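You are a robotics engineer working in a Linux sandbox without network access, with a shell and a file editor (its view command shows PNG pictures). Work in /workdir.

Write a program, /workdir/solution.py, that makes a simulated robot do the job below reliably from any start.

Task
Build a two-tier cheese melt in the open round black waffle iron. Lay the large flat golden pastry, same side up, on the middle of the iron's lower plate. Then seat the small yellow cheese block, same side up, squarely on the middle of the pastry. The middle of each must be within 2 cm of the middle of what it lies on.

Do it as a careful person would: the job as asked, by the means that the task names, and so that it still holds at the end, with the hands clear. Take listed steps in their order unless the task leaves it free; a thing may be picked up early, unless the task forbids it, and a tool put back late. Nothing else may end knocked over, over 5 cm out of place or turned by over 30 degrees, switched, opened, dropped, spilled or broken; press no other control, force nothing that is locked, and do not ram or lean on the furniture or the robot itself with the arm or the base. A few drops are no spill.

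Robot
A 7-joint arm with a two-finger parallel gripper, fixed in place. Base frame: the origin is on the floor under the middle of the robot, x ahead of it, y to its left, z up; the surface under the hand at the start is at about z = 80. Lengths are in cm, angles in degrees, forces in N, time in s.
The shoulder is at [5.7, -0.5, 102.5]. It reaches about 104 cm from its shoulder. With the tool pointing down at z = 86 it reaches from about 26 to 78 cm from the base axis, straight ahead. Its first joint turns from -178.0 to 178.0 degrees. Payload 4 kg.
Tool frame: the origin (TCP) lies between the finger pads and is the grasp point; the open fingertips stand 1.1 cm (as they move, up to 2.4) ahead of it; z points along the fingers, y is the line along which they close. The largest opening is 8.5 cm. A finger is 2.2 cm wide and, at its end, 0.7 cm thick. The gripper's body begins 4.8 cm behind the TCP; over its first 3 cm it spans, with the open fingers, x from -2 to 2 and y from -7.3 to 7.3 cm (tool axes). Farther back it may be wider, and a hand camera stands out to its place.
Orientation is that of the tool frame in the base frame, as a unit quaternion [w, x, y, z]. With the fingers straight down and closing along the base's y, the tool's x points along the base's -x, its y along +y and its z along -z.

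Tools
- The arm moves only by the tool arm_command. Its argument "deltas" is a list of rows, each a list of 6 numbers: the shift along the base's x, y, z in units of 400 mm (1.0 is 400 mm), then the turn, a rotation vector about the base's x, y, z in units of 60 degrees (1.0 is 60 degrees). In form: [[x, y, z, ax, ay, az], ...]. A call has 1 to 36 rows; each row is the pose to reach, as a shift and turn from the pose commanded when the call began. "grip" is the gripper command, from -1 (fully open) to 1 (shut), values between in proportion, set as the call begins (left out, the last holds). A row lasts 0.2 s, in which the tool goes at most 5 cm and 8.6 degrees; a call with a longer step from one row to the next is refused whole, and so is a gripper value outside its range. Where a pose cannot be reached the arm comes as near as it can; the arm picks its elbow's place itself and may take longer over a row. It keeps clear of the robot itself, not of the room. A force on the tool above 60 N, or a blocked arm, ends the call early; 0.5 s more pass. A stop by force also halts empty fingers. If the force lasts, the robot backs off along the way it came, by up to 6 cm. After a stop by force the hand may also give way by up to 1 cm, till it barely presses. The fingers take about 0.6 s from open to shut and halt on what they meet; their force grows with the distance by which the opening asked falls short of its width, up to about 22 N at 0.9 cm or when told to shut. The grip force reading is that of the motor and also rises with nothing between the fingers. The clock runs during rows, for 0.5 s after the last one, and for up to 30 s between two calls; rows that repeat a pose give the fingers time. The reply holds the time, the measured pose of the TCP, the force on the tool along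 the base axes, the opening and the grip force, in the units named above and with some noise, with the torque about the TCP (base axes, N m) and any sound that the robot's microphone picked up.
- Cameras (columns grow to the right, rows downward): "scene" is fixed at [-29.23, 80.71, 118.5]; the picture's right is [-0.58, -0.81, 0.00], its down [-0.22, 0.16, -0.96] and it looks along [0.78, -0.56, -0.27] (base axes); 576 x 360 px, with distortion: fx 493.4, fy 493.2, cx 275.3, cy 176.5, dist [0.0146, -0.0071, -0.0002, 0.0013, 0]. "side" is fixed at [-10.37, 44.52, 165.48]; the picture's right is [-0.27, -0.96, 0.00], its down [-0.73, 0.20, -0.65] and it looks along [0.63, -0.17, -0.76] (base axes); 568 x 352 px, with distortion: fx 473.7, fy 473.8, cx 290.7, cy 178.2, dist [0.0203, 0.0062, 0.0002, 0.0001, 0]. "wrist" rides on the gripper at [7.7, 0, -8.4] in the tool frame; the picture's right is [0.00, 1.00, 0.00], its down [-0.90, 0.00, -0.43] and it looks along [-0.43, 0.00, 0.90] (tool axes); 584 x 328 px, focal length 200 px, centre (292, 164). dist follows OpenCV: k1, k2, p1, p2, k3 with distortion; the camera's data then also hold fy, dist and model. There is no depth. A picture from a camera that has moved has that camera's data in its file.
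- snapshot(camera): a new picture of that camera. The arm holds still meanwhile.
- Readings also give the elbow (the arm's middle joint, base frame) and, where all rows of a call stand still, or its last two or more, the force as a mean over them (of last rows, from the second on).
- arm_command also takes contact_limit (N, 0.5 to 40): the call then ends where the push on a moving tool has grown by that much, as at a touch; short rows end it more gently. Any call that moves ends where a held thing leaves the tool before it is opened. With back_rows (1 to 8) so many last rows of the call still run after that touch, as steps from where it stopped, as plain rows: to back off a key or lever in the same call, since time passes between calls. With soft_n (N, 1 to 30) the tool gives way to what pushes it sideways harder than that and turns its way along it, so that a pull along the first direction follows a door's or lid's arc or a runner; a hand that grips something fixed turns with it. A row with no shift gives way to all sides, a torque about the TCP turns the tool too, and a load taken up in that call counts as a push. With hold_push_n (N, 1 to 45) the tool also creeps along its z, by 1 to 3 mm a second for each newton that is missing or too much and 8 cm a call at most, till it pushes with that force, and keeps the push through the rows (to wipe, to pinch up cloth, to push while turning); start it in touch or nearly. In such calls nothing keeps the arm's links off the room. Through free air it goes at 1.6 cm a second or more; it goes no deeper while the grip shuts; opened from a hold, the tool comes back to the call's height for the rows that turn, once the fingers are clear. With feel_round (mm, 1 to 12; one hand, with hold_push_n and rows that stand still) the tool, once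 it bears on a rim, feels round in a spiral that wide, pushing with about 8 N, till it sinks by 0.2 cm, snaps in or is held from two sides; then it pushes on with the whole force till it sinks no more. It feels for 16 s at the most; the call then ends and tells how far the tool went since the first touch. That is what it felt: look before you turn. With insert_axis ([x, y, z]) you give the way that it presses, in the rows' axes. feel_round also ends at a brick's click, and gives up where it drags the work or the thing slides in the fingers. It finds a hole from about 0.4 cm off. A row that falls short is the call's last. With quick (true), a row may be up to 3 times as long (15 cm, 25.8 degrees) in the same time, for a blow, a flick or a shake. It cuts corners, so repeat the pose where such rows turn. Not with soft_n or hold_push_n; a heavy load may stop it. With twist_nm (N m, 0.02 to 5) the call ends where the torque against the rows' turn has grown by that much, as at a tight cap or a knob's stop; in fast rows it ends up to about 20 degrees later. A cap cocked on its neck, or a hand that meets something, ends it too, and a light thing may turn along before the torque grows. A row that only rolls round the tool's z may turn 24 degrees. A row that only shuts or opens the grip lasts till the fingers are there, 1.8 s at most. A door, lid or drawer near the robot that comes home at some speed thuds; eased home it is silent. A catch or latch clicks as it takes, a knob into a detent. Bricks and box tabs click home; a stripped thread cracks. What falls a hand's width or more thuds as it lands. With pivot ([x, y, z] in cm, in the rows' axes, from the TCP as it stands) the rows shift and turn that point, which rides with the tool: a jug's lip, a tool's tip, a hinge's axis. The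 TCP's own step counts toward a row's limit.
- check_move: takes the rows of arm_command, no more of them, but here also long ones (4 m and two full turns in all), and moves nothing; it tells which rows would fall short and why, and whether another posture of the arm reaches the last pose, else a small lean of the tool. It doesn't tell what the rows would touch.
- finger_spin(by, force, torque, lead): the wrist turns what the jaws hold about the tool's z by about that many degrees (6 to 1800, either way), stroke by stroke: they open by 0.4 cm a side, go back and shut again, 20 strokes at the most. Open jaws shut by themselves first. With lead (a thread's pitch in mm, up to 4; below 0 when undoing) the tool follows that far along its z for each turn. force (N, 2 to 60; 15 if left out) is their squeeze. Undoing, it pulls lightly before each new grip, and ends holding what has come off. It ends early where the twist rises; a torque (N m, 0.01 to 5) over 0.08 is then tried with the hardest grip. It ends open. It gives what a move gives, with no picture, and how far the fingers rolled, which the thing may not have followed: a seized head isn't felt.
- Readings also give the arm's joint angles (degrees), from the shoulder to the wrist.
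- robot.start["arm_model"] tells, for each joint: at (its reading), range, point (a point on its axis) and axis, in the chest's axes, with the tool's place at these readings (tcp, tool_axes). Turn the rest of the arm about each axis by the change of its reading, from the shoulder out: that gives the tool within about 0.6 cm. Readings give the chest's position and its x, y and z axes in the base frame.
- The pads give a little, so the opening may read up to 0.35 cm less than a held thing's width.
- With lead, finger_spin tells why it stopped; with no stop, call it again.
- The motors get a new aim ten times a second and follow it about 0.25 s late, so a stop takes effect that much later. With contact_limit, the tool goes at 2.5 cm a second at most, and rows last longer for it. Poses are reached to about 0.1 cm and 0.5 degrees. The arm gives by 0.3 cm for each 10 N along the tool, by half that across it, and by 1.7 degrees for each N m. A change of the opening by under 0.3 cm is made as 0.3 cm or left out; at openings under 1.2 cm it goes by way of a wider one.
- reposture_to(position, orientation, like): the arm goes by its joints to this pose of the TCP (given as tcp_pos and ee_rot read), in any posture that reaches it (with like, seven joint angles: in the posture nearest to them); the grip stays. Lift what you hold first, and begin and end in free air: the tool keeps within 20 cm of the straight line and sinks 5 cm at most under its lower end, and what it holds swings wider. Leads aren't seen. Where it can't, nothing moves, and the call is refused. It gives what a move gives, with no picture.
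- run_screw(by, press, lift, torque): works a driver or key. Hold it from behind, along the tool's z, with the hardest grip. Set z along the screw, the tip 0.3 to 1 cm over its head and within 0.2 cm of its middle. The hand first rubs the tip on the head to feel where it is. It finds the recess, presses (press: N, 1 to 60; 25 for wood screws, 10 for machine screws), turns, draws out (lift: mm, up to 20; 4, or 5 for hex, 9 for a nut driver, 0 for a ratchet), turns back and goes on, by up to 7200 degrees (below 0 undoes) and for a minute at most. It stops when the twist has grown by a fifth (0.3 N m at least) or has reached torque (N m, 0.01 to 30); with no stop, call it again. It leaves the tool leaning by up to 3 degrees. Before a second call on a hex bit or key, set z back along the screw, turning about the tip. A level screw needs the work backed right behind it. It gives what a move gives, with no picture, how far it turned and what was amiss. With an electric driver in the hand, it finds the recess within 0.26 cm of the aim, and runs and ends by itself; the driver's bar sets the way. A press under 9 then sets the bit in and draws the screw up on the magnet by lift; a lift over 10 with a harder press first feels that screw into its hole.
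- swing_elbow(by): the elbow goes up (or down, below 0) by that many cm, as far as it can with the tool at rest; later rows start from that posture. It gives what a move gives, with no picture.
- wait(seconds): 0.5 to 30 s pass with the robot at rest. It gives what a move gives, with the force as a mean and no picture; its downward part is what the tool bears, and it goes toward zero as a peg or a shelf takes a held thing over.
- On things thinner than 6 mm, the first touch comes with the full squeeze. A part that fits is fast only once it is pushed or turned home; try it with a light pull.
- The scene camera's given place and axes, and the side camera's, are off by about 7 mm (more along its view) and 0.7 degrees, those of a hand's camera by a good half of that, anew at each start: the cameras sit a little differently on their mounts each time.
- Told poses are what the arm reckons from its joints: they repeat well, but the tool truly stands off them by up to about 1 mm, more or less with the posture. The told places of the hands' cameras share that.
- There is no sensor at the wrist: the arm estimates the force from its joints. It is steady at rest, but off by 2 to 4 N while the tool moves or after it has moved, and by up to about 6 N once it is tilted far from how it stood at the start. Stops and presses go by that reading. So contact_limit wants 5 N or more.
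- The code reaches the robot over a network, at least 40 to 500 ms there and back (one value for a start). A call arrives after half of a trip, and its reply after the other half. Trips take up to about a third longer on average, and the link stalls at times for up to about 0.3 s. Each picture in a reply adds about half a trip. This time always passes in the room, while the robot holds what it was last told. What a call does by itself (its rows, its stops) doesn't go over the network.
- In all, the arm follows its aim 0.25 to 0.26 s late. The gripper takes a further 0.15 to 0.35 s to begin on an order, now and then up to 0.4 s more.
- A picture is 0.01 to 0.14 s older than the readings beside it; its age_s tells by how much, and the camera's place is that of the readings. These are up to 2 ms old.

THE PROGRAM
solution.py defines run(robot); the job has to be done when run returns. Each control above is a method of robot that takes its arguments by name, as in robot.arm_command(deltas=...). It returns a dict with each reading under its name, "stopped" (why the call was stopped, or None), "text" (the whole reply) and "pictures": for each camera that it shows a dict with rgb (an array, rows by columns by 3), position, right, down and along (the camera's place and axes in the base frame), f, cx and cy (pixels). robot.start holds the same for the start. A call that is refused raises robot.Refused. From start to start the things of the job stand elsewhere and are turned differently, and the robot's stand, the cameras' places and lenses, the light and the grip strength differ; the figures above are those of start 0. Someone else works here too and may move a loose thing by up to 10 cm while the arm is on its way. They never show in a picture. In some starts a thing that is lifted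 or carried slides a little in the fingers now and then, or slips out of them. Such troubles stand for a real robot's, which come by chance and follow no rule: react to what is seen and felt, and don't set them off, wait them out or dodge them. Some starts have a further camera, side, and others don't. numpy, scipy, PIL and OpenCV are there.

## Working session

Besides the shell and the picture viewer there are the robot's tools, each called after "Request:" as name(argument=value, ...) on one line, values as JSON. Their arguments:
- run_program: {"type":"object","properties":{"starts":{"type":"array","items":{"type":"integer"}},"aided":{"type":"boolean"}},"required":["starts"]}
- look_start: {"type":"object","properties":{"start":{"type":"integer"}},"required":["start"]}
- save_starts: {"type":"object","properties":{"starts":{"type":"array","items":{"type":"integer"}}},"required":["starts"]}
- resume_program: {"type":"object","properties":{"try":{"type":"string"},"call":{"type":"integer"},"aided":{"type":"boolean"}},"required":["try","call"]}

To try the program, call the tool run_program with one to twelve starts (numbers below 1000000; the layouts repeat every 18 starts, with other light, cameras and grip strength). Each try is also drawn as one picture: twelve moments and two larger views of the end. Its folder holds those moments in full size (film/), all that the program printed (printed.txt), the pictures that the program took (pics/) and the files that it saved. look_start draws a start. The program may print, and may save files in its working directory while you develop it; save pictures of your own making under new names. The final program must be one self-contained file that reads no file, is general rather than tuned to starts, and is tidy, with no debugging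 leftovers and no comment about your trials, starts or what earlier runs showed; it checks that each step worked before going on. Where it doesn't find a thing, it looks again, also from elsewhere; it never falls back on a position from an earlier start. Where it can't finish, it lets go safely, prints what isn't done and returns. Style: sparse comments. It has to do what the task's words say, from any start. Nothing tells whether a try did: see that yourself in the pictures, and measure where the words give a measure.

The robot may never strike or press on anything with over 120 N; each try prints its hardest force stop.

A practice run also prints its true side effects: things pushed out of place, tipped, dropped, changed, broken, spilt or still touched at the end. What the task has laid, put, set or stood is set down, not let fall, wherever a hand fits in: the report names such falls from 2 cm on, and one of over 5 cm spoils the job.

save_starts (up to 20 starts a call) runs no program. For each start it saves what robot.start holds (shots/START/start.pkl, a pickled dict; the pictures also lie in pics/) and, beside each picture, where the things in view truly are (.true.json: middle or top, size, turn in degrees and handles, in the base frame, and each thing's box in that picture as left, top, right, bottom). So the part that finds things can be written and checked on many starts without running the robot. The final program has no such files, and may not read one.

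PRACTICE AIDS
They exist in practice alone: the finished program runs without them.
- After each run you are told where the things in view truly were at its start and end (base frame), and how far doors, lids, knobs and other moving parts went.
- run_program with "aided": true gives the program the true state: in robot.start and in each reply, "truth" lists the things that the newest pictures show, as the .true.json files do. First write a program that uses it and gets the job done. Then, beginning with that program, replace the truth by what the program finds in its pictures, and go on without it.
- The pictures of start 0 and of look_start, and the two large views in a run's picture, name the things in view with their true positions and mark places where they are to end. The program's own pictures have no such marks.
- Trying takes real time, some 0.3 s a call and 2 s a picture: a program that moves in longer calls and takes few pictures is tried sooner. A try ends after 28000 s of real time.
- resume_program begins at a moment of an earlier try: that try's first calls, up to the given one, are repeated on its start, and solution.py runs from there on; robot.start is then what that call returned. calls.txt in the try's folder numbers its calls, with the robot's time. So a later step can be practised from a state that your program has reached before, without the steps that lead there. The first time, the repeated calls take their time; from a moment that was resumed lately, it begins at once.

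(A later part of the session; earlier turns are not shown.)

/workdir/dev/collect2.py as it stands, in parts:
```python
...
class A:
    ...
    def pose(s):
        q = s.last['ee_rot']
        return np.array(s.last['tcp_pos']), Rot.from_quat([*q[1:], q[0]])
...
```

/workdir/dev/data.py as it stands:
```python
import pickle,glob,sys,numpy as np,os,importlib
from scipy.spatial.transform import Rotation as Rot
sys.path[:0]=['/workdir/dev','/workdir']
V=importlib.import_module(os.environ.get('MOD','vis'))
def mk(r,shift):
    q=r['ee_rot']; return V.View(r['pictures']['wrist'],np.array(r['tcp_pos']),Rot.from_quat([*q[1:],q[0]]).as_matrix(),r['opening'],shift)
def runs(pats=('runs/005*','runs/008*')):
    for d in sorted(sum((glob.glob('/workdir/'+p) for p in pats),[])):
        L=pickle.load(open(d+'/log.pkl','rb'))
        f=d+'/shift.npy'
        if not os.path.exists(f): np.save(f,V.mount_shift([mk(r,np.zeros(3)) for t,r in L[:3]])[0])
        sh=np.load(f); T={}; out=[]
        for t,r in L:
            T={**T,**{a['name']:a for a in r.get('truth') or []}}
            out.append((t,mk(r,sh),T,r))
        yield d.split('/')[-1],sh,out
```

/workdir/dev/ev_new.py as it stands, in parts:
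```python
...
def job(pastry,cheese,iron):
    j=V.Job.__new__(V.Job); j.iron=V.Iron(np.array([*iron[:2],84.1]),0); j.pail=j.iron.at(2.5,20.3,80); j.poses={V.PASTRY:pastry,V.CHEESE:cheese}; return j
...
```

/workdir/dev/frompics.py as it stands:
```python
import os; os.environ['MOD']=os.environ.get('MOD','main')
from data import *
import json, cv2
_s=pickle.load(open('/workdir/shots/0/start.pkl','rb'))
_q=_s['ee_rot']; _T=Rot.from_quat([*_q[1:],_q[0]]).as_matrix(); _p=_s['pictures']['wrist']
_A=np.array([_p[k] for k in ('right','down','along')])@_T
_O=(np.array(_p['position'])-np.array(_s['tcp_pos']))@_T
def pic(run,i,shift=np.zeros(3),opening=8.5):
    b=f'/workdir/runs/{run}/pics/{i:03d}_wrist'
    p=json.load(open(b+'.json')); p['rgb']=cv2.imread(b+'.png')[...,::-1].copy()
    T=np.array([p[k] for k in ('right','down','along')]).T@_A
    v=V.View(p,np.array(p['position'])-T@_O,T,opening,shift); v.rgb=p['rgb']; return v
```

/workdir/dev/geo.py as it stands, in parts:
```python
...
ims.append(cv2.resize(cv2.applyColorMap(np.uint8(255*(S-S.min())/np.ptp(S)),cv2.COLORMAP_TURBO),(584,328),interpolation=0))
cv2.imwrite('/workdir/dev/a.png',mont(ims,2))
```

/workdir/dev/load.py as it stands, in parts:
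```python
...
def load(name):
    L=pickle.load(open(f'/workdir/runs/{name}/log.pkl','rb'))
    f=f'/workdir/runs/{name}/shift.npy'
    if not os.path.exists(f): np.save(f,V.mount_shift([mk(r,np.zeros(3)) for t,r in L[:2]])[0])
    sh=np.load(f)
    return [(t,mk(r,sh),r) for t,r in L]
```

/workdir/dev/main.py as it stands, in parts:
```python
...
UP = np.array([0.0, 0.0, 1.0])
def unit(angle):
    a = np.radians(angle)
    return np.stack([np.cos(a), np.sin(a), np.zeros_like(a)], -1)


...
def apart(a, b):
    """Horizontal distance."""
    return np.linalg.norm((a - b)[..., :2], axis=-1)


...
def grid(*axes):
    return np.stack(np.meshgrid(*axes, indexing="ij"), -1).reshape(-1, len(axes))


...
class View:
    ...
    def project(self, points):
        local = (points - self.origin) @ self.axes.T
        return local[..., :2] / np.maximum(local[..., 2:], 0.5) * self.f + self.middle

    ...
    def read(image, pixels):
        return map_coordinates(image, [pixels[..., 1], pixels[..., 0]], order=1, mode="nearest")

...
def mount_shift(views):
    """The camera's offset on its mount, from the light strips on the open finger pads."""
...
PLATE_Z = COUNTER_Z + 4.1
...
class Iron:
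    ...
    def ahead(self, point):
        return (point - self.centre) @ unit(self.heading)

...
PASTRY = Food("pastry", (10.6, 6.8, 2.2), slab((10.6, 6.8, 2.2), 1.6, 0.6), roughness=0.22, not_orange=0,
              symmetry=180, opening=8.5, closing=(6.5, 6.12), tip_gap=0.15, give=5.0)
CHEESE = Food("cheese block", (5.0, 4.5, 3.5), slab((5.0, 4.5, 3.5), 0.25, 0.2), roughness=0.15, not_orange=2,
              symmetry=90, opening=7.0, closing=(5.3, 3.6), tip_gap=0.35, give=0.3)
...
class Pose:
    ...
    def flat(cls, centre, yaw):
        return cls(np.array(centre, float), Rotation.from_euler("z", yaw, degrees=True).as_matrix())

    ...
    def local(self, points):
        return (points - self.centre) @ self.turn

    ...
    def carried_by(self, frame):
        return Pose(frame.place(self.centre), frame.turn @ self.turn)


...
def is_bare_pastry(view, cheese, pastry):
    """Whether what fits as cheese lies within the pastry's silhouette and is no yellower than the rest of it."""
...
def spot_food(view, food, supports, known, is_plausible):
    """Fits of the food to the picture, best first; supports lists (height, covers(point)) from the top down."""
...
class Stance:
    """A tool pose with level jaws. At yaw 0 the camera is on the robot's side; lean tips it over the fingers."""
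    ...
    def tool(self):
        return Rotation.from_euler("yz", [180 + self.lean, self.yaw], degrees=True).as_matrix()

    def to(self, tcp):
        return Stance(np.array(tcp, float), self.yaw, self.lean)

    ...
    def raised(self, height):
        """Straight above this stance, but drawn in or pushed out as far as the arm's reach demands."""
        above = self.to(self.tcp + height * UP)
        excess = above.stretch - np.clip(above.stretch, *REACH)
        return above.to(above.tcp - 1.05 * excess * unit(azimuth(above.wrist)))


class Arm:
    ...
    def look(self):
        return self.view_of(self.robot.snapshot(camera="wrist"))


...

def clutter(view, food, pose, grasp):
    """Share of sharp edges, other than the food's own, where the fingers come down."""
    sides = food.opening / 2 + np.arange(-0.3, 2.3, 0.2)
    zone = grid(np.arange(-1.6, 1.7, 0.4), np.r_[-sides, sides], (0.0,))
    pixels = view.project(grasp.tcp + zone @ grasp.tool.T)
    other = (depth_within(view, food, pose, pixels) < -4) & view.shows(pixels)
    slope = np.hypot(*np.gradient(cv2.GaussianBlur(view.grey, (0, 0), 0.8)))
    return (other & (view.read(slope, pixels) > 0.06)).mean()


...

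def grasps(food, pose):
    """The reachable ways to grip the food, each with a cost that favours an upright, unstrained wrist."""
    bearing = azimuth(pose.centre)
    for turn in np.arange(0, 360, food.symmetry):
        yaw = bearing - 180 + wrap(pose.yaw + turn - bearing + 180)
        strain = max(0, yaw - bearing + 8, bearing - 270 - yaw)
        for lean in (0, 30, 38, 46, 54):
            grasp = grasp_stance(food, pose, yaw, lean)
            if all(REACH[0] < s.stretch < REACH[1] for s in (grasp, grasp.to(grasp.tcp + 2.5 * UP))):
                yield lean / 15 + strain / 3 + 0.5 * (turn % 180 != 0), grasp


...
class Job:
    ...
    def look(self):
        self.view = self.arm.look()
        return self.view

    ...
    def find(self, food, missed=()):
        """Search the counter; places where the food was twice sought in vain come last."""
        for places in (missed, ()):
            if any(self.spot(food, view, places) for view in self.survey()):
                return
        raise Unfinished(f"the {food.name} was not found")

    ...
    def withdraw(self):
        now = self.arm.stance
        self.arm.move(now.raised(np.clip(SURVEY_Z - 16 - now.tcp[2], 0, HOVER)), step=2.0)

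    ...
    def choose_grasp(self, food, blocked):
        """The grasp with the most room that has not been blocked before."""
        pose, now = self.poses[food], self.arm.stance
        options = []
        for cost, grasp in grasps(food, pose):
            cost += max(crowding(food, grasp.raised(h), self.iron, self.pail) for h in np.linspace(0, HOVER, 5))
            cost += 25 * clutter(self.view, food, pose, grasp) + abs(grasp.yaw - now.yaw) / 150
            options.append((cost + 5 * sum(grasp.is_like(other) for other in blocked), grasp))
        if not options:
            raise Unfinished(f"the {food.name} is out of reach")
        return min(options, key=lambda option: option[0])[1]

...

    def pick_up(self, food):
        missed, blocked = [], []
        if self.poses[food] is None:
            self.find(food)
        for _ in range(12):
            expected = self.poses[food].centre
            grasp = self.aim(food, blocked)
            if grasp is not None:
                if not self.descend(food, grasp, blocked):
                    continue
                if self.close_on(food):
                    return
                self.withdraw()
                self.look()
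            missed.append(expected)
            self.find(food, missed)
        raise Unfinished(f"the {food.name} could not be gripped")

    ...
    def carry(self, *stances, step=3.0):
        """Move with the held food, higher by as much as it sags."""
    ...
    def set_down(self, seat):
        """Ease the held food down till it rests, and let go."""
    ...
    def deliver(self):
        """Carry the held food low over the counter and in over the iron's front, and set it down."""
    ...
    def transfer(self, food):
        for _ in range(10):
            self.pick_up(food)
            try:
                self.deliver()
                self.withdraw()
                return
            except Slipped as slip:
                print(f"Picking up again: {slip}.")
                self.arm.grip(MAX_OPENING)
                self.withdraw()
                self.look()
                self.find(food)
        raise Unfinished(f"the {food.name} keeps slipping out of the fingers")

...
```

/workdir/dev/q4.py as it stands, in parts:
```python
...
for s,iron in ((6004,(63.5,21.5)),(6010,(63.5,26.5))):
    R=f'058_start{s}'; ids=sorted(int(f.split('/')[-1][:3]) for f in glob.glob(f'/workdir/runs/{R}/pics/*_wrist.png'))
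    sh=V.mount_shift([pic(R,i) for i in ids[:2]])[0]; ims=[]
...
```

View /workdir/runs/060_start6015/film.png

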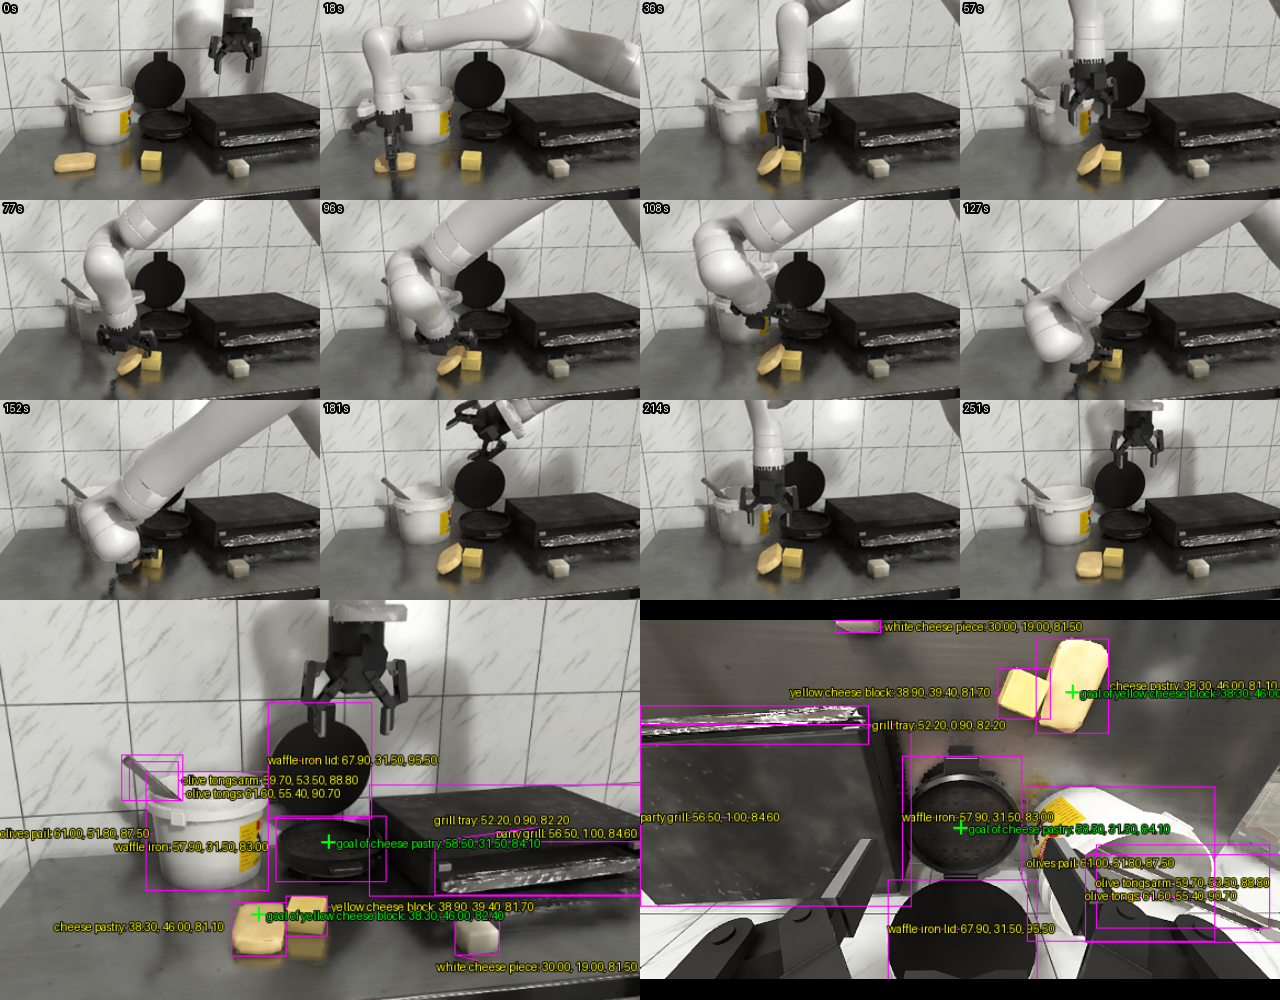

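```bash
cd /workdir/dev && cat > q5.py <<'E'
from frompics import *
np.set_printoptions(precision=1,suppress=True)
R='060_start6015'; ids=sorted(int(f.split('/')[-1][:3]) for f in glob.glob(f'/workdir/runs/{R}/pics/*_wrist.png'))
sh=V.mount_shift([pic(R,i) for i in ids[:2]])[0]; print(sh,len(ids)); ims=[]
for i in ids:
    v=pic(R,i,sh); yaw=np.degrees(np.arctan2(-v.tool[0,1],v.tool[1,1])); lean=np.degrees(np.arccos(-v.tool[2,2]))
    ps=V.spot_food(v,V.PASTRY,[(80,lambda q:True)],None,lambda p:True)
    print(i,v.tcp,round(yaw),round(lean),'pastry',(ps[0].centre,round(ps[0].yaw),round(ps[0].tilt),round(ps[0].fit,2)) if ps else None)
    im=v.rgb[...,::-1].copy(); cv2.putText(im,str(i),(5,25),0,.9,(0,0,255),2); ims.append(cv2.resize(im,None,fx=.75,fy=.75))
cv2.imwrite('/workdir/dev/a.png',np.vstack([np.hstack(ims[k:k+4]) for k in range(5,25,4)]))
E
python3 q5.py; cut -c1-60 ../runs/060_start6015/calls.txt | tr '\n' ';' | cut -c1-2500
```

```text
[-0.4 -0.1  0.5] 53
0 [ 43.3  15.6 104.5] 0 0 pastry (array([41.8, 58. , 81.1]), 85, 0, np.float64(0.92))
1 2.1 s arm_command;2 2.2 s snapshot;3 4.8 s arm_command;4 5.7 s arm_command;5 5.8 s snapshot;6 10.9 s arm_command;7 10.9 s snapshot;8 12.2 s arm_command;9 15.6 s arm_command;10 15.6 s snapshot;11 18.2 s arm_command;12 18.3 s snapshot;13 19.9 s arm_command;14 21.8 s arm_command;15 22.8 s wait;16 23.9 s wait;17 25.4 s arm_command;18 26.9 s arm_command;19 28.3 s arm_command;20 29.3 s wait;21 30.4 s wait;22 31.3 s arm_command;23 31.4 s snapshot;24 32.4 s arm_command;25 32.5 s snapshot;26 33.5 s arm_command;27 33.5 s snapshot;28 35.9 s arm_command;29 36.0 s snapshot;30 37.1 s wait;31 38.2 s wait;32 39.7 s arm_command;33 41.5 s arm_command;34 41.5 s snapshot;35 42.8 s arm_command;36 42.9 s snapshot;37 44.2 s arm_command;38 47.4 s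 arm_command;39 47.4 s snapshot;40 50.1 s arm_command;41 51.5 s arm_command;42 51.5 s snapshot;43 57.1 s arm_command;44 59.1 s arm_command;45 59.1 s snapshot;46 60.5 s arm_command;47 63.8 s arm_command;48 63.9 s snapshot;49 66.9 s arm_command;50 68.2 s arm_command;51 68.2 s snapshot;52 70.5 s arm_command;53 70.5 s snapshot;54 71.8 s arm_command;55 75.2 s arm_command;56 75.2 s snapshot;57 77.5 s arm_command;58 78.8 s arm_command;59 78.9 s snapshot;60 80.4 s arm_command;61 80.5 s snapshot;62 81.8 s arm_command;63 85.5 s arm_command;64 85.6 s snapshot;65 87.9 s arm_command;66 89.2 s arm_command;67 89.2 s snapshot;68 90.9 s arm_command;69 91.0 s snapshot;70 92.3 s arm_command;71 96.0 s arm_command;72 96.1 s snapshot;73 98.3 s arm_command;74 99.7 s arm_command;75 99.8 s snapshot;76 101.3 s arm_command;77 101.4 s snapshot;78 103.8 s arm_command;79 103.8 s snapshot;80 106.2 s arm_command;81 106.2 s snapshot;82 107.5 s arm_command;83 110.9 s arm_command;84 110.9 s snapshot;85 113.8 s arm_command;86 115.1 s arm_command;87 115.2 s snapshot;88 116.9 s arm_command;89 118.0 s arm_command;90 119.1 s wait;91 120.1 s wait;92 121.9 s arm_command;93 123.4 s arm_command;94 124.6 s arm_command;95 125.6 s wait;96 126.7 s wait;97 128.4 s arm_command;98 130.0 s arm_command;99 131.1 s arm_command;100 132.2 s wait;101 133.2 s wait;102 134.8 s arm_command;103 136.3 s arm_command;104 137.5 s arm_command;105 138.5 s wait;106 139.6 s wait;107 141.1 s arm_command;108 142.9 s arm_command;109 142.9 s snapshot;110 143.8 s arm_command;111 143.8 s snapshot;112 145.2 s arm_command;113 148.3 s arm_command;114 148.3 s snapshot;115 151.5 s arm_command;116 152.9 s arm_command;117 152.9 s snapshot;118 160.9 s arm_command;119 162.8 s arm_command;120 162.9 s snapshot;121 164.2 s/workdir/dev/q5.py:6: RuntimeWarning: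 invalid value encountered in arccos
  v=pic(R,i,sh); yaw=np.degrees(np.arctan2(-v.tool[0,1],v.tool[1,1])); lean=np.degrees(np.arccos(-v.tool[2,2]))
Traceback (most recent call last):
  File "/workdir/dev/q5.py", line 8, in <module>
    print(i,v.tcp,round(yaw),round(lean),'pastry',(ps[0].centre,round(ps[0].yaw),round(ps[0].tilt),round(ps[0].fit,2)) if ps else None)
                             ~~~~~^^^^^^
ValueError: cannot convert float NaN to integer
```

View /workdir/dev/a.png

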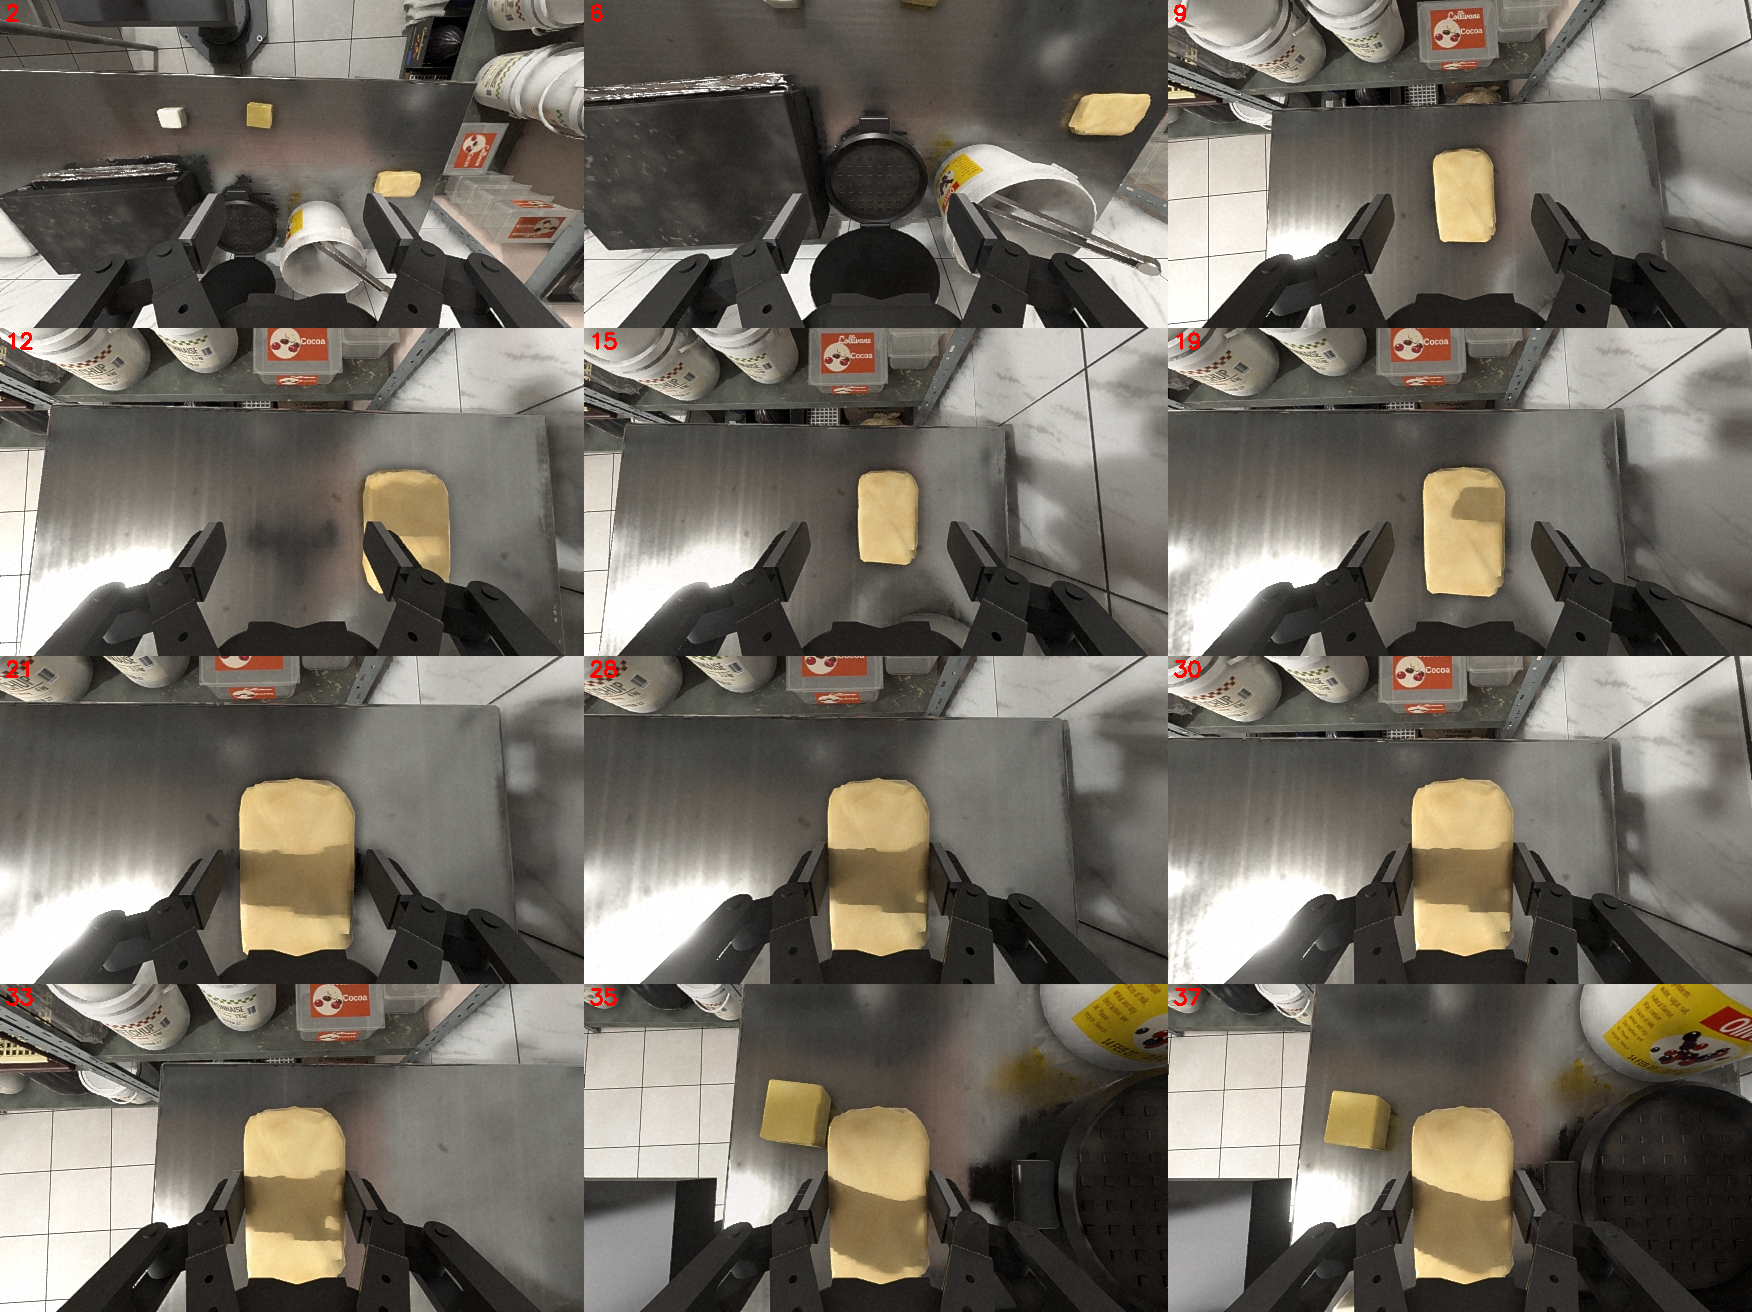

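```bash
cd /workdir/dev && sed -i 's/np.arccos(-v.tool\[2,2\])/np.arccos(min(1,-v.tool[2,2]))/' q5.py && python3 - <<'E'
s=open('q5.py').read()
s=s.replace("if ps else None)","if ps else None,'cheese',[(p.centre,round(p.yaw),round(p.tilt),round(p.fit,2)) for p in V.spot_food(v,V.CHEESE,[(80,lambda q:True)],V.Pose.flat([37.3,40.3,81.75],-110),lambda p:not(ps and V.is_bare_pastry(v,p,ps[0])))[:1]])")
open('q5.py','w').write(s)
E
python3 q5.py | sed 's/np.float64//g; s/array//g'
```

```text
[-0.4 -0.1  0.5] 53
0 [ 43.3  15.6 104.5] 0 0 pastry (([41.8, 58. , 81.1]), 85, 0, (0.92)) cheese [(([37.2, 40.3, 81.7]), -109, 0, (0.88))]
2 [ 32.9  35.  115.9] 0 0 pastry (([41.5, 60.2, 81.1]), 89, 0, (0.98)) cheese [(([37.2, 40.3, 81.7]), -111, 0, (0.99))]
6 [ 47.5  31.9 107. ] 0 0 pastry (([41.9, 60.3, 81.1]), 91, 0, (0.93)) cheese [(([37.3, 40.2, 81.7]), -109, 0, (0.96))]
9 [41.3 59.8 93. ] -91 0 pastry (([41.8, 60.6, 81.1]), 90, 0, (0.97)) cheese [(([37.3, 40.3, 81.7]), -109, 0, (0.91))]
12 [41.9 60.6 87. ] -90 0 pastry (([41.8, 60.6, 81.1]), 90, 0, (0.96)) cheese []
15 [41.8 60.6 81.9] -90 0 pastry (([41.9, 60.6, 81.1]), 90, 0, (0.95)) cheese []
28 [41.8 60.5 83.4] -89 0 pastry (([41.7, 60.2, 81.1]), 92, 0, (0.78)) cheese []
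30 [41.8 60.5 87.2] -89 0 pastry (([41.6, 60.3, 85.4]), 90, 9, (0.79)) cheese []
32 [36.3 60.4 87.3] -89 0 pastry (([36.3, 59.5, 85.6]), 93, 5, (0.7)) cheese []
35 [36.3 40.2 87.4] -27 0 pastry None cheese [(([36.8, 40.3, 81.8]), 158, 0, (0.87))]
41 [36.3 40.2 98.4] -27 0 pastry (([37.7, 46.6, 81.7]), -23, 56, (0.77)) cheese [(([37.1, 40.1, 81.7]), -21, 0, (0.92))]
43 [37.7 46.7 93.6] -23 0 pastry (([37.4, 46.2, 82. ]), -19, 52, (0.78)) cheese [(([37.2, 40.2, 81.7]), 71, 0, (0.83))]
47 [37.4 46.2 87.9] -20 0 pastry (([37.4, 46.1, 82.4]), -22, 48, (0.72)) cheese [(([37.4, 40.1, 81.7]), -16, 0, (0.8))]
50 [37.4 46.  84.5] -22 0 pastry (([37.5, 45.7, 83.6]), 163, 46, (0.68)) cheese []
54 [37.9 45.6 94.9] 160 0 pastry (([37.6, 45.7, 83. ]), 159, 36, (0.78)) cheese [(([37.4, 40.9, 83.3]), -14, 63, (0.78))]
58 [37.6 45.7 88.8] 159 0 pastry (([37.2, 45.6, 81.1]), 160, 0, (0.75)) cheese [(([37.3, 40.4, 81.7]), 71, 0, (0.66))]
61 [37.3 45.5 84.5] 160 0 pastry (([37. , 45.5, 81.1]), 161, 0, (0.75)) cheese []
64 [36.9 45.6 93.3] 161 30 pastry (([37.3, 45.4, 81.1]), 159, 0, (0.76)) cheese [(([37.5, 40.6, 81.7]), -111, 0, (0.83))]
67 [37.2 45.4 87.2] 159 30 pastry (([37.4, 45.8, 82.4]), 159, 36, (0.81)) cheese [(([37.3, 40.3, 81.7]), -110, 0, (0.79))]
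71 [37.3 45.8 84.8] 159 30 pastry (([37.4, 45.8, 82.6]), 160, 35, (0.82)) cheese [(([37.4, 40.3, 81.7]), -111, 0, (0.67))]
73 [37.  45.9 94.7] 160 38 pastry (([37.3, 45.4, 81.1]), 158, 0, (0.78)) cheese [(([37.5, 40.5, 81.7]), -110, 0, (0.81))]
77 [37.  45.5 87.3] 158 38 pastry (([37.3, 45.6, 82.5]), 157, 29, (0.78)) cheese [(([37.1, 39.9, 81.7]), -18, 0, (0.76))]
80 [36.9 45.9 84.6] 157 38 pastry (([37.4, 45.7, 82.5]), 160, 34, (0.78)) cheese [(([37.4, 40.3, 81.7]), -111, 0, (0.82))]
83 [36.8 45.9 94.7] 160 46 pastry (([37.3, 45.4, 81.1]), 158, 0, (0.77)) cheese [(([37.4, 40.5, 81.8]), -110, 0, (0.91))]
87 [36.7 45.6 87.2] 158 46 pastry (([37.4, 45.7, 82.5]), 160, 33, (0.74)) cheese [(([37.1, 39.8, 81.7]), -17, 0, (0.77))]
90 [36.7 45.9 84.5] 159 46 pastry (([37.6, 45.7, 82.5]), 161, 35, (0.76)) cheese [(([37.4, 40.2, 81.7]), 70, 0, (0.61))]
93 [36.7 45.9 94.6] 161 54 pastry (([37.4, 45.6, 82.5]), 160, 31, (0.75)) cheese [(([37.3, 39.7, 81.7]), -18, 0, (0.9))]
95 [37.3 45.6 94.3] 160 0 pastry (([37.7, 45.8, 82.9]), 159, 35, (0.76)) cheese [(([37.4, 39.9, 81.7]), 160, 0, (0.83))]
97 [36.9 46.  94.9] 159 54 pastry (([37.4, 45.7, 82.5]), 160, 31, (0.75)) cheese [(([37.3, 39.7, 81.7]), 163, 0, (0.89))]
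101 [36.4 45.9 88.5] 160 54 pastry (([37.5, 45.7, 82.6]), -19, 36, (0.73)) cheese [(([37.1, 39.5, 81.7]), -20, 0, (0.81))]
105 [36.5 46.  84.2] 161 54 pastry (([37.6, 45.8, 82.7]), 162, 39, (0.73)) cheese [(([36.7, 39.6, 82.4]), 83, 55, (0.75))]
131 [36.5 46.  95.2] 160 54 pastry (([37.8, 45.7, 81.1]), 167, 0, (0.82)) cheese [(([38.4, 39.7, 81.7]), 163, 0, (0.88))]
133 [36.9 45.9 94.7] 166 55 pastry (([37.9, 45.7, 81.1]), 167, 0, (0.8)) cheese [(([38.3, 39.5, 81.8]), -108, 0, (0.93))]
136 [36.9 45.9 88.7] 166 54 pastry (([37.8, 45.7, 81.1]), 167, 0, (0.78)) cheese [(([38.2, 39.7, 81.7]), 163, 0, (0.91))]
140 [36.8 45.9 83.8] 167 54 pastry (([38.2, 46.1, 82.6]), 169, 36, (0.84)) cheese [(([38.3, 39.7, 81.7]), 159, 0, (0.75))]
144 [38.1 45.7 93.2] -12 30 pastry (([38. , 45.7, 81.1]), 167, 0, (0.83)) cheese [(([38.6, 39.4, 81.8]), 71, 0, (0.92))]
147 [38.2 45.8 87.2] -13 30 pastry (([38. , 45.7, 81.1]), 169, 0, (0.81)) cheese [(([38.5, 39.5, 81.7]), -18, 0, (0.79))]
151 [38.2 45.7 84.9] -11 30 pastry (([38. , 45.7, 81.1]), 167, 0, (0.78)) cheese [(([38.6, 39.6, 81.7]), 167, 0, (0.79))]
159 [38.  45.7 93. ] -12 0 pastry (([38.1, 46. , 82.8]), -10, 33, (0.81)) cheese [(([38.8, 39.7, 81.7]), -112, 0, (0.85))]
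162 [38.5 45.9 95. ] -11 38 pastry (([38.4, 45.8, 81.1]), 170, 0, (0.9)) cheese [(([38.7, 39.5, 81.7]), -111, 0, (0.97))]
164 [38.3 45.7 92.9] -11 0 pastry (([38.1, 46. , 82.7]), -11, 32, (0.81)) cheese [(([38.7, 39.6, 81.7]), -112, 0, (0.86))]
167 [38.  46.1 88.4] -12 0 pastry (([38.5, 46. , 83.4]), -8, 41, (0.77)) cheese [(([38.8, 39.5, 81.7]), 163, 0, (0.88))]
171 [38.  46.2 84.6] -11 1 pastry (([38.6, 46. , 83.1]), 172, 39, (0.7)) cheese [(([38.9, 39.5, 81.7]), -20, 0, (0.71))]
173 [39.1 45.8 95.3] -8 38 pastry (([38.3, 45.8, 81.1]), 168, 0, (0.89)) cheese [(([38.7, 39.5, 81.7]), 69, 0, (0.97))]
176 [38.3 45.7 92.9] 169 0 pastry (([38.1, 45.9, 81.1]), 169, 0, (0.8)) cheese [(([38.6, 39.6, 81.7]), 69, 0, (0.84))]
180 [38.1 45.9 86.9] 169 0 pastry (([37.8, 45.9, 81.1]), 170, 0, (0.79)) cheese [(([38.7, 39.4, 81.7]), 149, 0, (0.64))]
183 [37.8 45.9 84.6] 170 0 pastry (([37.9, 45.8, 81.1]), 169, 0, (0.78)) cheese []
185 [37.9 45.9 93.3] 169 30 pastry (([38.1, 45.9, 81.1]), 169, 0, (0.88)) cheese [(([38.7, 39.6, 81.7]), 158, 0, (0.87))]
189 [38.  45.8 87.2] 169 30 pastry (([38.4, 45.9, 81.1]), 170, 0, (0.79)) cheese [(([38.6, 39.5, 81.7]), 159, 0, (0.88))]
192 [38.2 45.8 85. ] 170 30 pastry (([38.3, 45.8, 81.1]), 170, 0, (0.79)) cheese [(([38.5, 39.5, 81.7]), 159, 0, (0.86))]
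194 [37.9 45.9 93.3] 170 38 pastry (([38.2, 45.9, 81.1]), 169, 0, (0.88)) cheese [(([38.7, 39.5, 81.7]), -110, 0, (0.92))]
197 [37.9 45.9 87.2] 170 38 pastry (([38.4, 45.8, 81.1]), 170, 0, (0.76)) cheese [(([38.6, 39.5, 81.7]), -21, 0, (0.84))]
201 [37.8 46.2 84.7] 170 38 pastry (([38.3, 46. , 81.1]), 170, 0, (0.92)) cheese [(([38.9, 39.6, 81.7]), -108, 0, (0.85))]
```

View /workdir/dev/a.png

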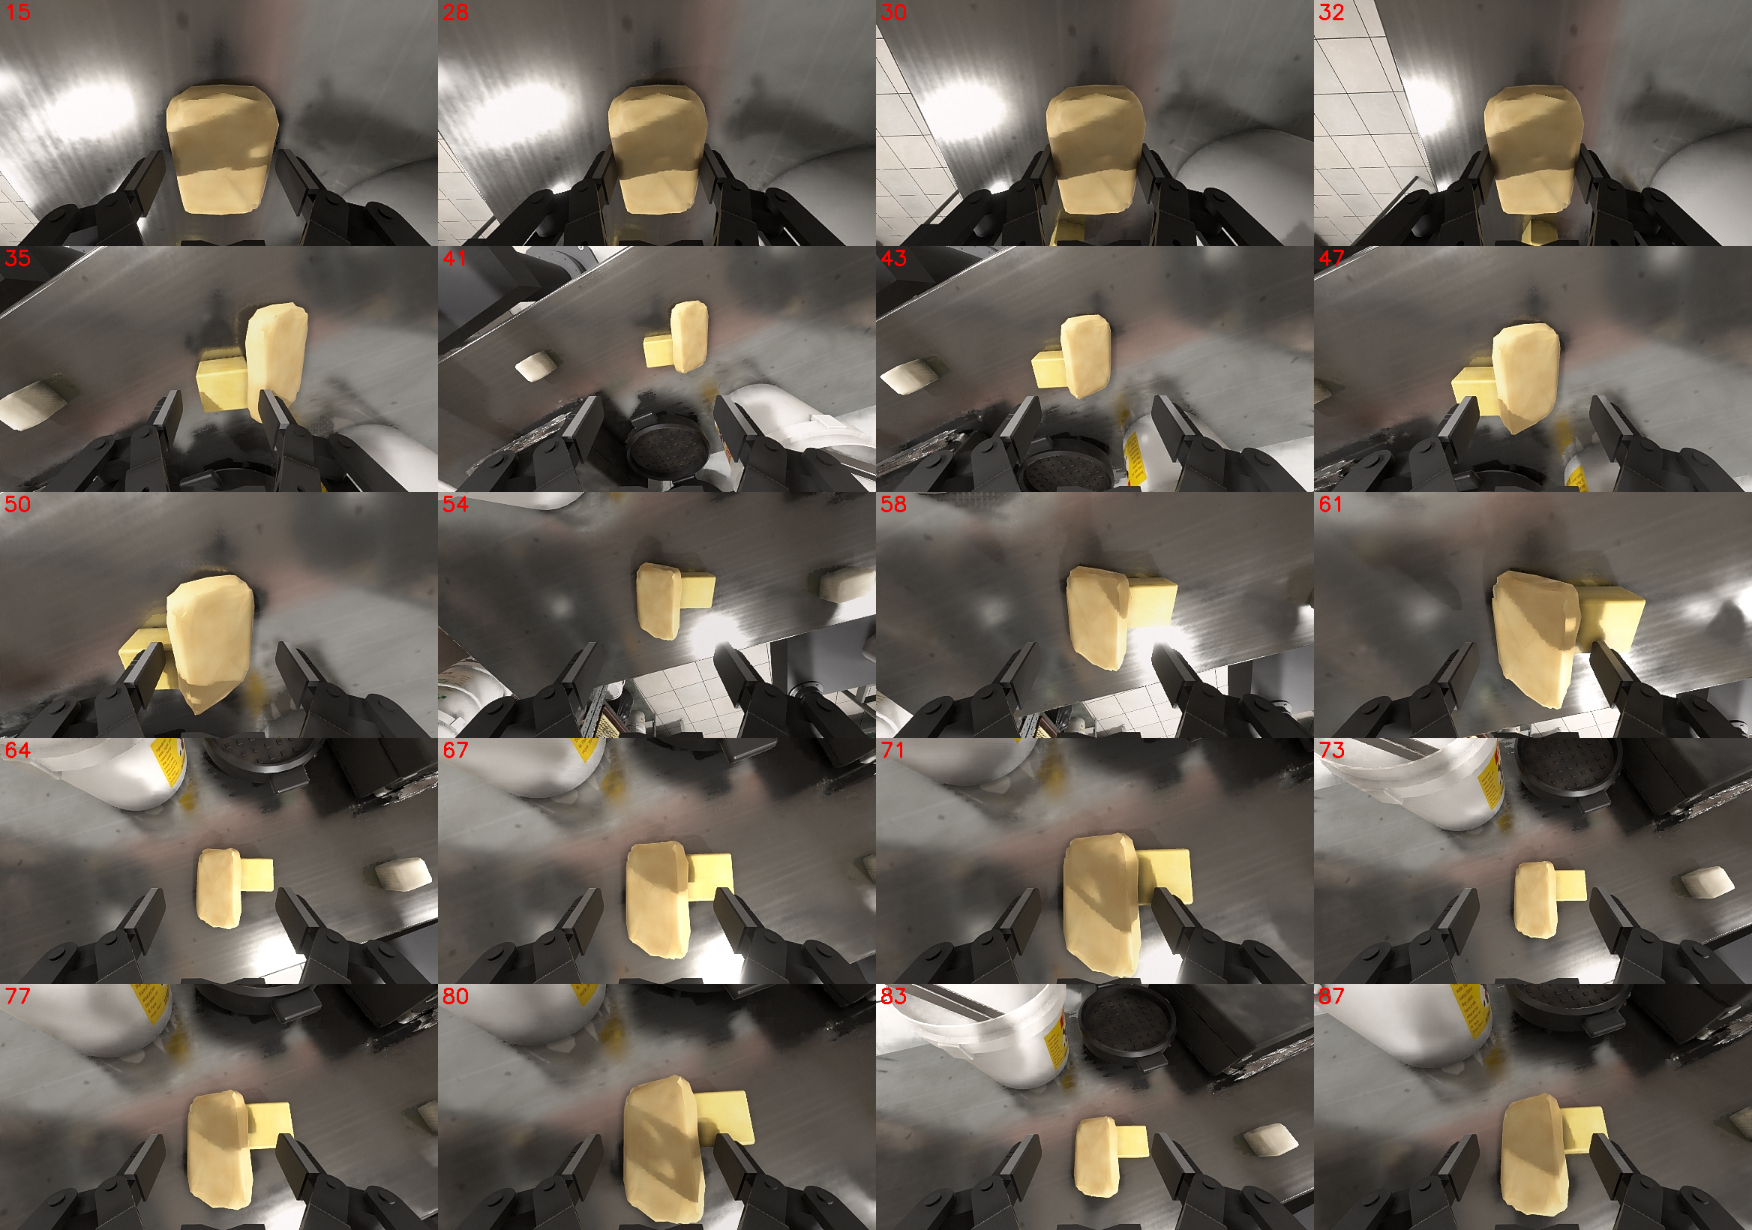

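```bash
cd /workdir/dev && python3 - <<'E'
s=open('main.py').read()
def rep(a,b):
    global s
    assert s.count(a)==1,(s.count(a),a); s=s.replace(a,b)
rep('''def clutter(view, food, pose, grasp):
    """Share of sharp edges, other than the food's own, where the fingers come down."""
    sides = food.opening / 2 + np.arange(-0.3, 2.3, 0.2)
    zone = grid(np.arange(-1.6, 1.7, 0.4), np.r_[-sides, sides], (0.0,))
    pixels = view.project(grasp.tcp + zone @ grasp.tool.T)
''','''def finger_room(food, grasp):
    """Points that cover where the open fingers come down, level with the TCP."""
    sides = food.opening / 2 + np.arange(-0.3, 2.3, 0.2)
    return grasp.tcp + grid(np.arange(-1.6, 1.7, 0.4), np.r_[-sides, sides], (0.0,)) @ grasp.tool.T


def overlap(food, pose, room):
    """Share of the room that this food takes up, from the fingertips upward."""
    columns = pose.local(room[:, None] + np.arange(-1, 6)[:, None] * UP)
    return (np.abs(columns) < np.array(food.size) / 2).all(2).any(1).mean()


def clutter(view, food, pose, room):
    """Share of the room that shows sharp edges other than the food's own."""
    pixels = view.project(room)
''')
rep('''def grasps(food, pose):''','''def way_aside(view, cheese, pastry, iron):
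    """The shift that takes the cheese block away from the pastry, over bare counter in front of the appliances."""
    def cost(turn):
        spot = cheese.centre + distance * unit(away + turn)
        room = spot + grid(np.arange(-4, 4.1, 0.4), np.arange(-4, 4.1, 0.4), (0.0,))
        return 40 * clutter(view, CHEESE, cheese, room) + max(0, abs(iron.ahead(spot) + 26) - 6) + abs(turn) / 60

    distance, away = 7.0, np.degrees(np.arctan2(*(cheese.centre - pastry.centre)[1::-1]))
    return distance * unit(away + min(range(-75, 76, 15), key=cost))


def grasps(food, pose):''')
rep('''            cost += 25 * clutter(self.view, food, pose, grasp) + abs(grasp.yaw - now.yaw) / 150
''','''            room = finger_room(food, grasp)
            cost += 25 * clutter(self.view, food, pose, room) + abs(grasp.yaw - now.yaw) / 150
            if food is CHEESE:
                cost += 25 * overlap(PASTRY, self.poses[PASTRY], room)
''')
rep('''    def pick_up(self, food):
''','''    def is_hemmed_in(self, grasp):
        """Whether the cheese block stands on the counter where a finger has to go to grip the pastry."""
        cheese = self.spot(CHEESE, self.view)
        return bool(cheese) and cheese.centre[2] < PLATE_Z and overlap(CHEESE, cheese, finger_room(PASTRY, grasp)) > 0

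    def make_room(self):
        """Slide the cheese block aside; a pastry that leans on it settles flat."""
        shift = way_aside(self.view, self.poses[CHEESE], self.poses[PASTRY], self.iron)
        self.pick_up(CHEESE)
        start = self.arm.stance
        spot = start.to(start.tcp + shift)
        self.carry(start.raised(0.4), spot.raised(0.4), step=1.0)
        self.poses[CHEESE] = self.hold.gripped.carried_by(Pose(spot.tcp, spot.tool))
        self.set_down(spot)
        self.withdraw()
        self.look()
        self.find(PASTRY)

    def pick_up(self, food):
''')
rep('''            if grasp is not None:
                if not self.descend''','''            if grasp is not None:
                if food is PASTRY and self.is_hemmed_in(grasp):
                    self.make_room()
                    continue
                if not self.descend''')
rep('''            self.pick_up(food)
            try:
                self.deliver()''','''            try:
                self.pick_up(food)
                self.deliver()''')
open('main.py','w').write(s)
E
awk 'length>120' main.py
cat > ev_hem.py <<'E'
from ev_new import *
def one(c):
    d,sh,a,b=c; L=pickle.load(open(d+'/log.pkl','rb')); out=[]
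    k=[i for i,(t,r) in enumerate(L) if t=='aim'][0]; cen=np.array(a[1])
    j=job(None,None,cen); ov=mk(L[1][1],sh); j.spot(V.PASTRY,ov); c0=j.spot(V.CHEESE,ov)
    j.view=mk(L[k][1],sh); p=j.spot(V.PASTRY,j.view)
    if p is None or c0 is None: return [(d[-12:],'skip')]
    g=min(V.grasps(V.PASTRY,p),key=lambda o:o[0])[1]; h=j.is_hemmed_in(g); c1=j.poses[V.CHEESE]
    return [(d[-12:],h,c0.centre,c1.centre,c1.fit,p.centre)] if h or V.apart(c0.centre,c1.centre)>1.5 else []
if __name__=='__main__':
    for r in sum(Pool(2).map(one,pickle.load(open('cases.pkl','rb'))),[]): print(r)
    R='060_start6015'; sh=np.array([-.4,-.1,.5])
    for i in (43,54,64,95,159,176,185):
        j=job(V.Pose.flat([37.5,46,81.1],160),V.Pose.flat([37.3,40.3,81.75],-110),[58.5,31.5]); j.view=v=pic(R,i,sh); p=j.spot(V.PASTRY,v)
        g=min(V.grasps(V.PASTRY,p),key=lambda o:o[0])[1]
        class A: stance=V.Stance(v.tcp,-23)
        j.arm=A; h=j.is_hemmed_in(g)
        print(i,h,j.poses[V.CHEESE].centre,V.way_aside(v,j.poses[V.CHEESE],p,j.iron),j.choose_grasp(V.CHEESE,[]))
E
python3 ev_hem.py
```

```text
('036_start205', np.False_, array([26.15, 25.76, 81.75]), array([27.22, 28.2 , 81.75]), np.float64(0.6087879766181855), array([37.85, 45.15, 81.1 ]))
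('053_start331', np.False_, array([26.  , 25.75, 81.75]), array([27.2 , 28.35, 83.05]), np.float64(0.7038673481922842), array([37.8 , 45.11, 81.1 ]))
('054_start349', np.False_, array([26.02, 25.69, 81.75]), array([26.94, 27.6 , 81.75]), np.float64(0.7578308194758796), array([37.8 , 45.15, 81.1 ]))
43 True [37.29 40.2  81.75] [-0.16 -7.    0.  ] Stance(tcp=array([37.29, 40.2 , 82.5 ]), yaw=np.float64(-109.35791220635755), lean=0)
54 True [37.48 40.98 83.54] [-2.16 -6.66  0.  ] Stance(tcp=array([37.48, 40.98, 84.29]), yaw=np.float64(-100.75068658634467), lean=0)
64 True [37.44 40.57 81.75] [ 0.21 -7.    0.  ] Stance(tcp=array([37.32, 40.27, 82.76]), yaw=np.float64(-111.36979298728362), lean=30)
95 True [37.37 39.91 81.75] [-0.3  -6.99  0.  ] Stance(tcp=array([37.37, 39.91, 82.5 ]), yaw=np.float64(-110.16401902297838), lean=0)
159 True [38.81 39.65 81.75] [-2.8  -6.42  0.  ] Stance(tcp=array([38.81, 39.65, 82.5 ]), yaw=np.float64(-111.61265256359073), lean=0)
176 True [38.56 39.63 81.75] [-1.22 -6.89  0.  ] Stance(tcp=array([38.56, 39.63, 82.5 ]), yaw=np.float64(-110.53180830797615), lean=0)
185 True [38.63 39.54 81.75] [-1.22 -6.89  0.  ] Stance(tcp=array([38.63, 39.54, 82.5 ]), yaw=np.float64(-110.45591639203354), lean=0)
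```

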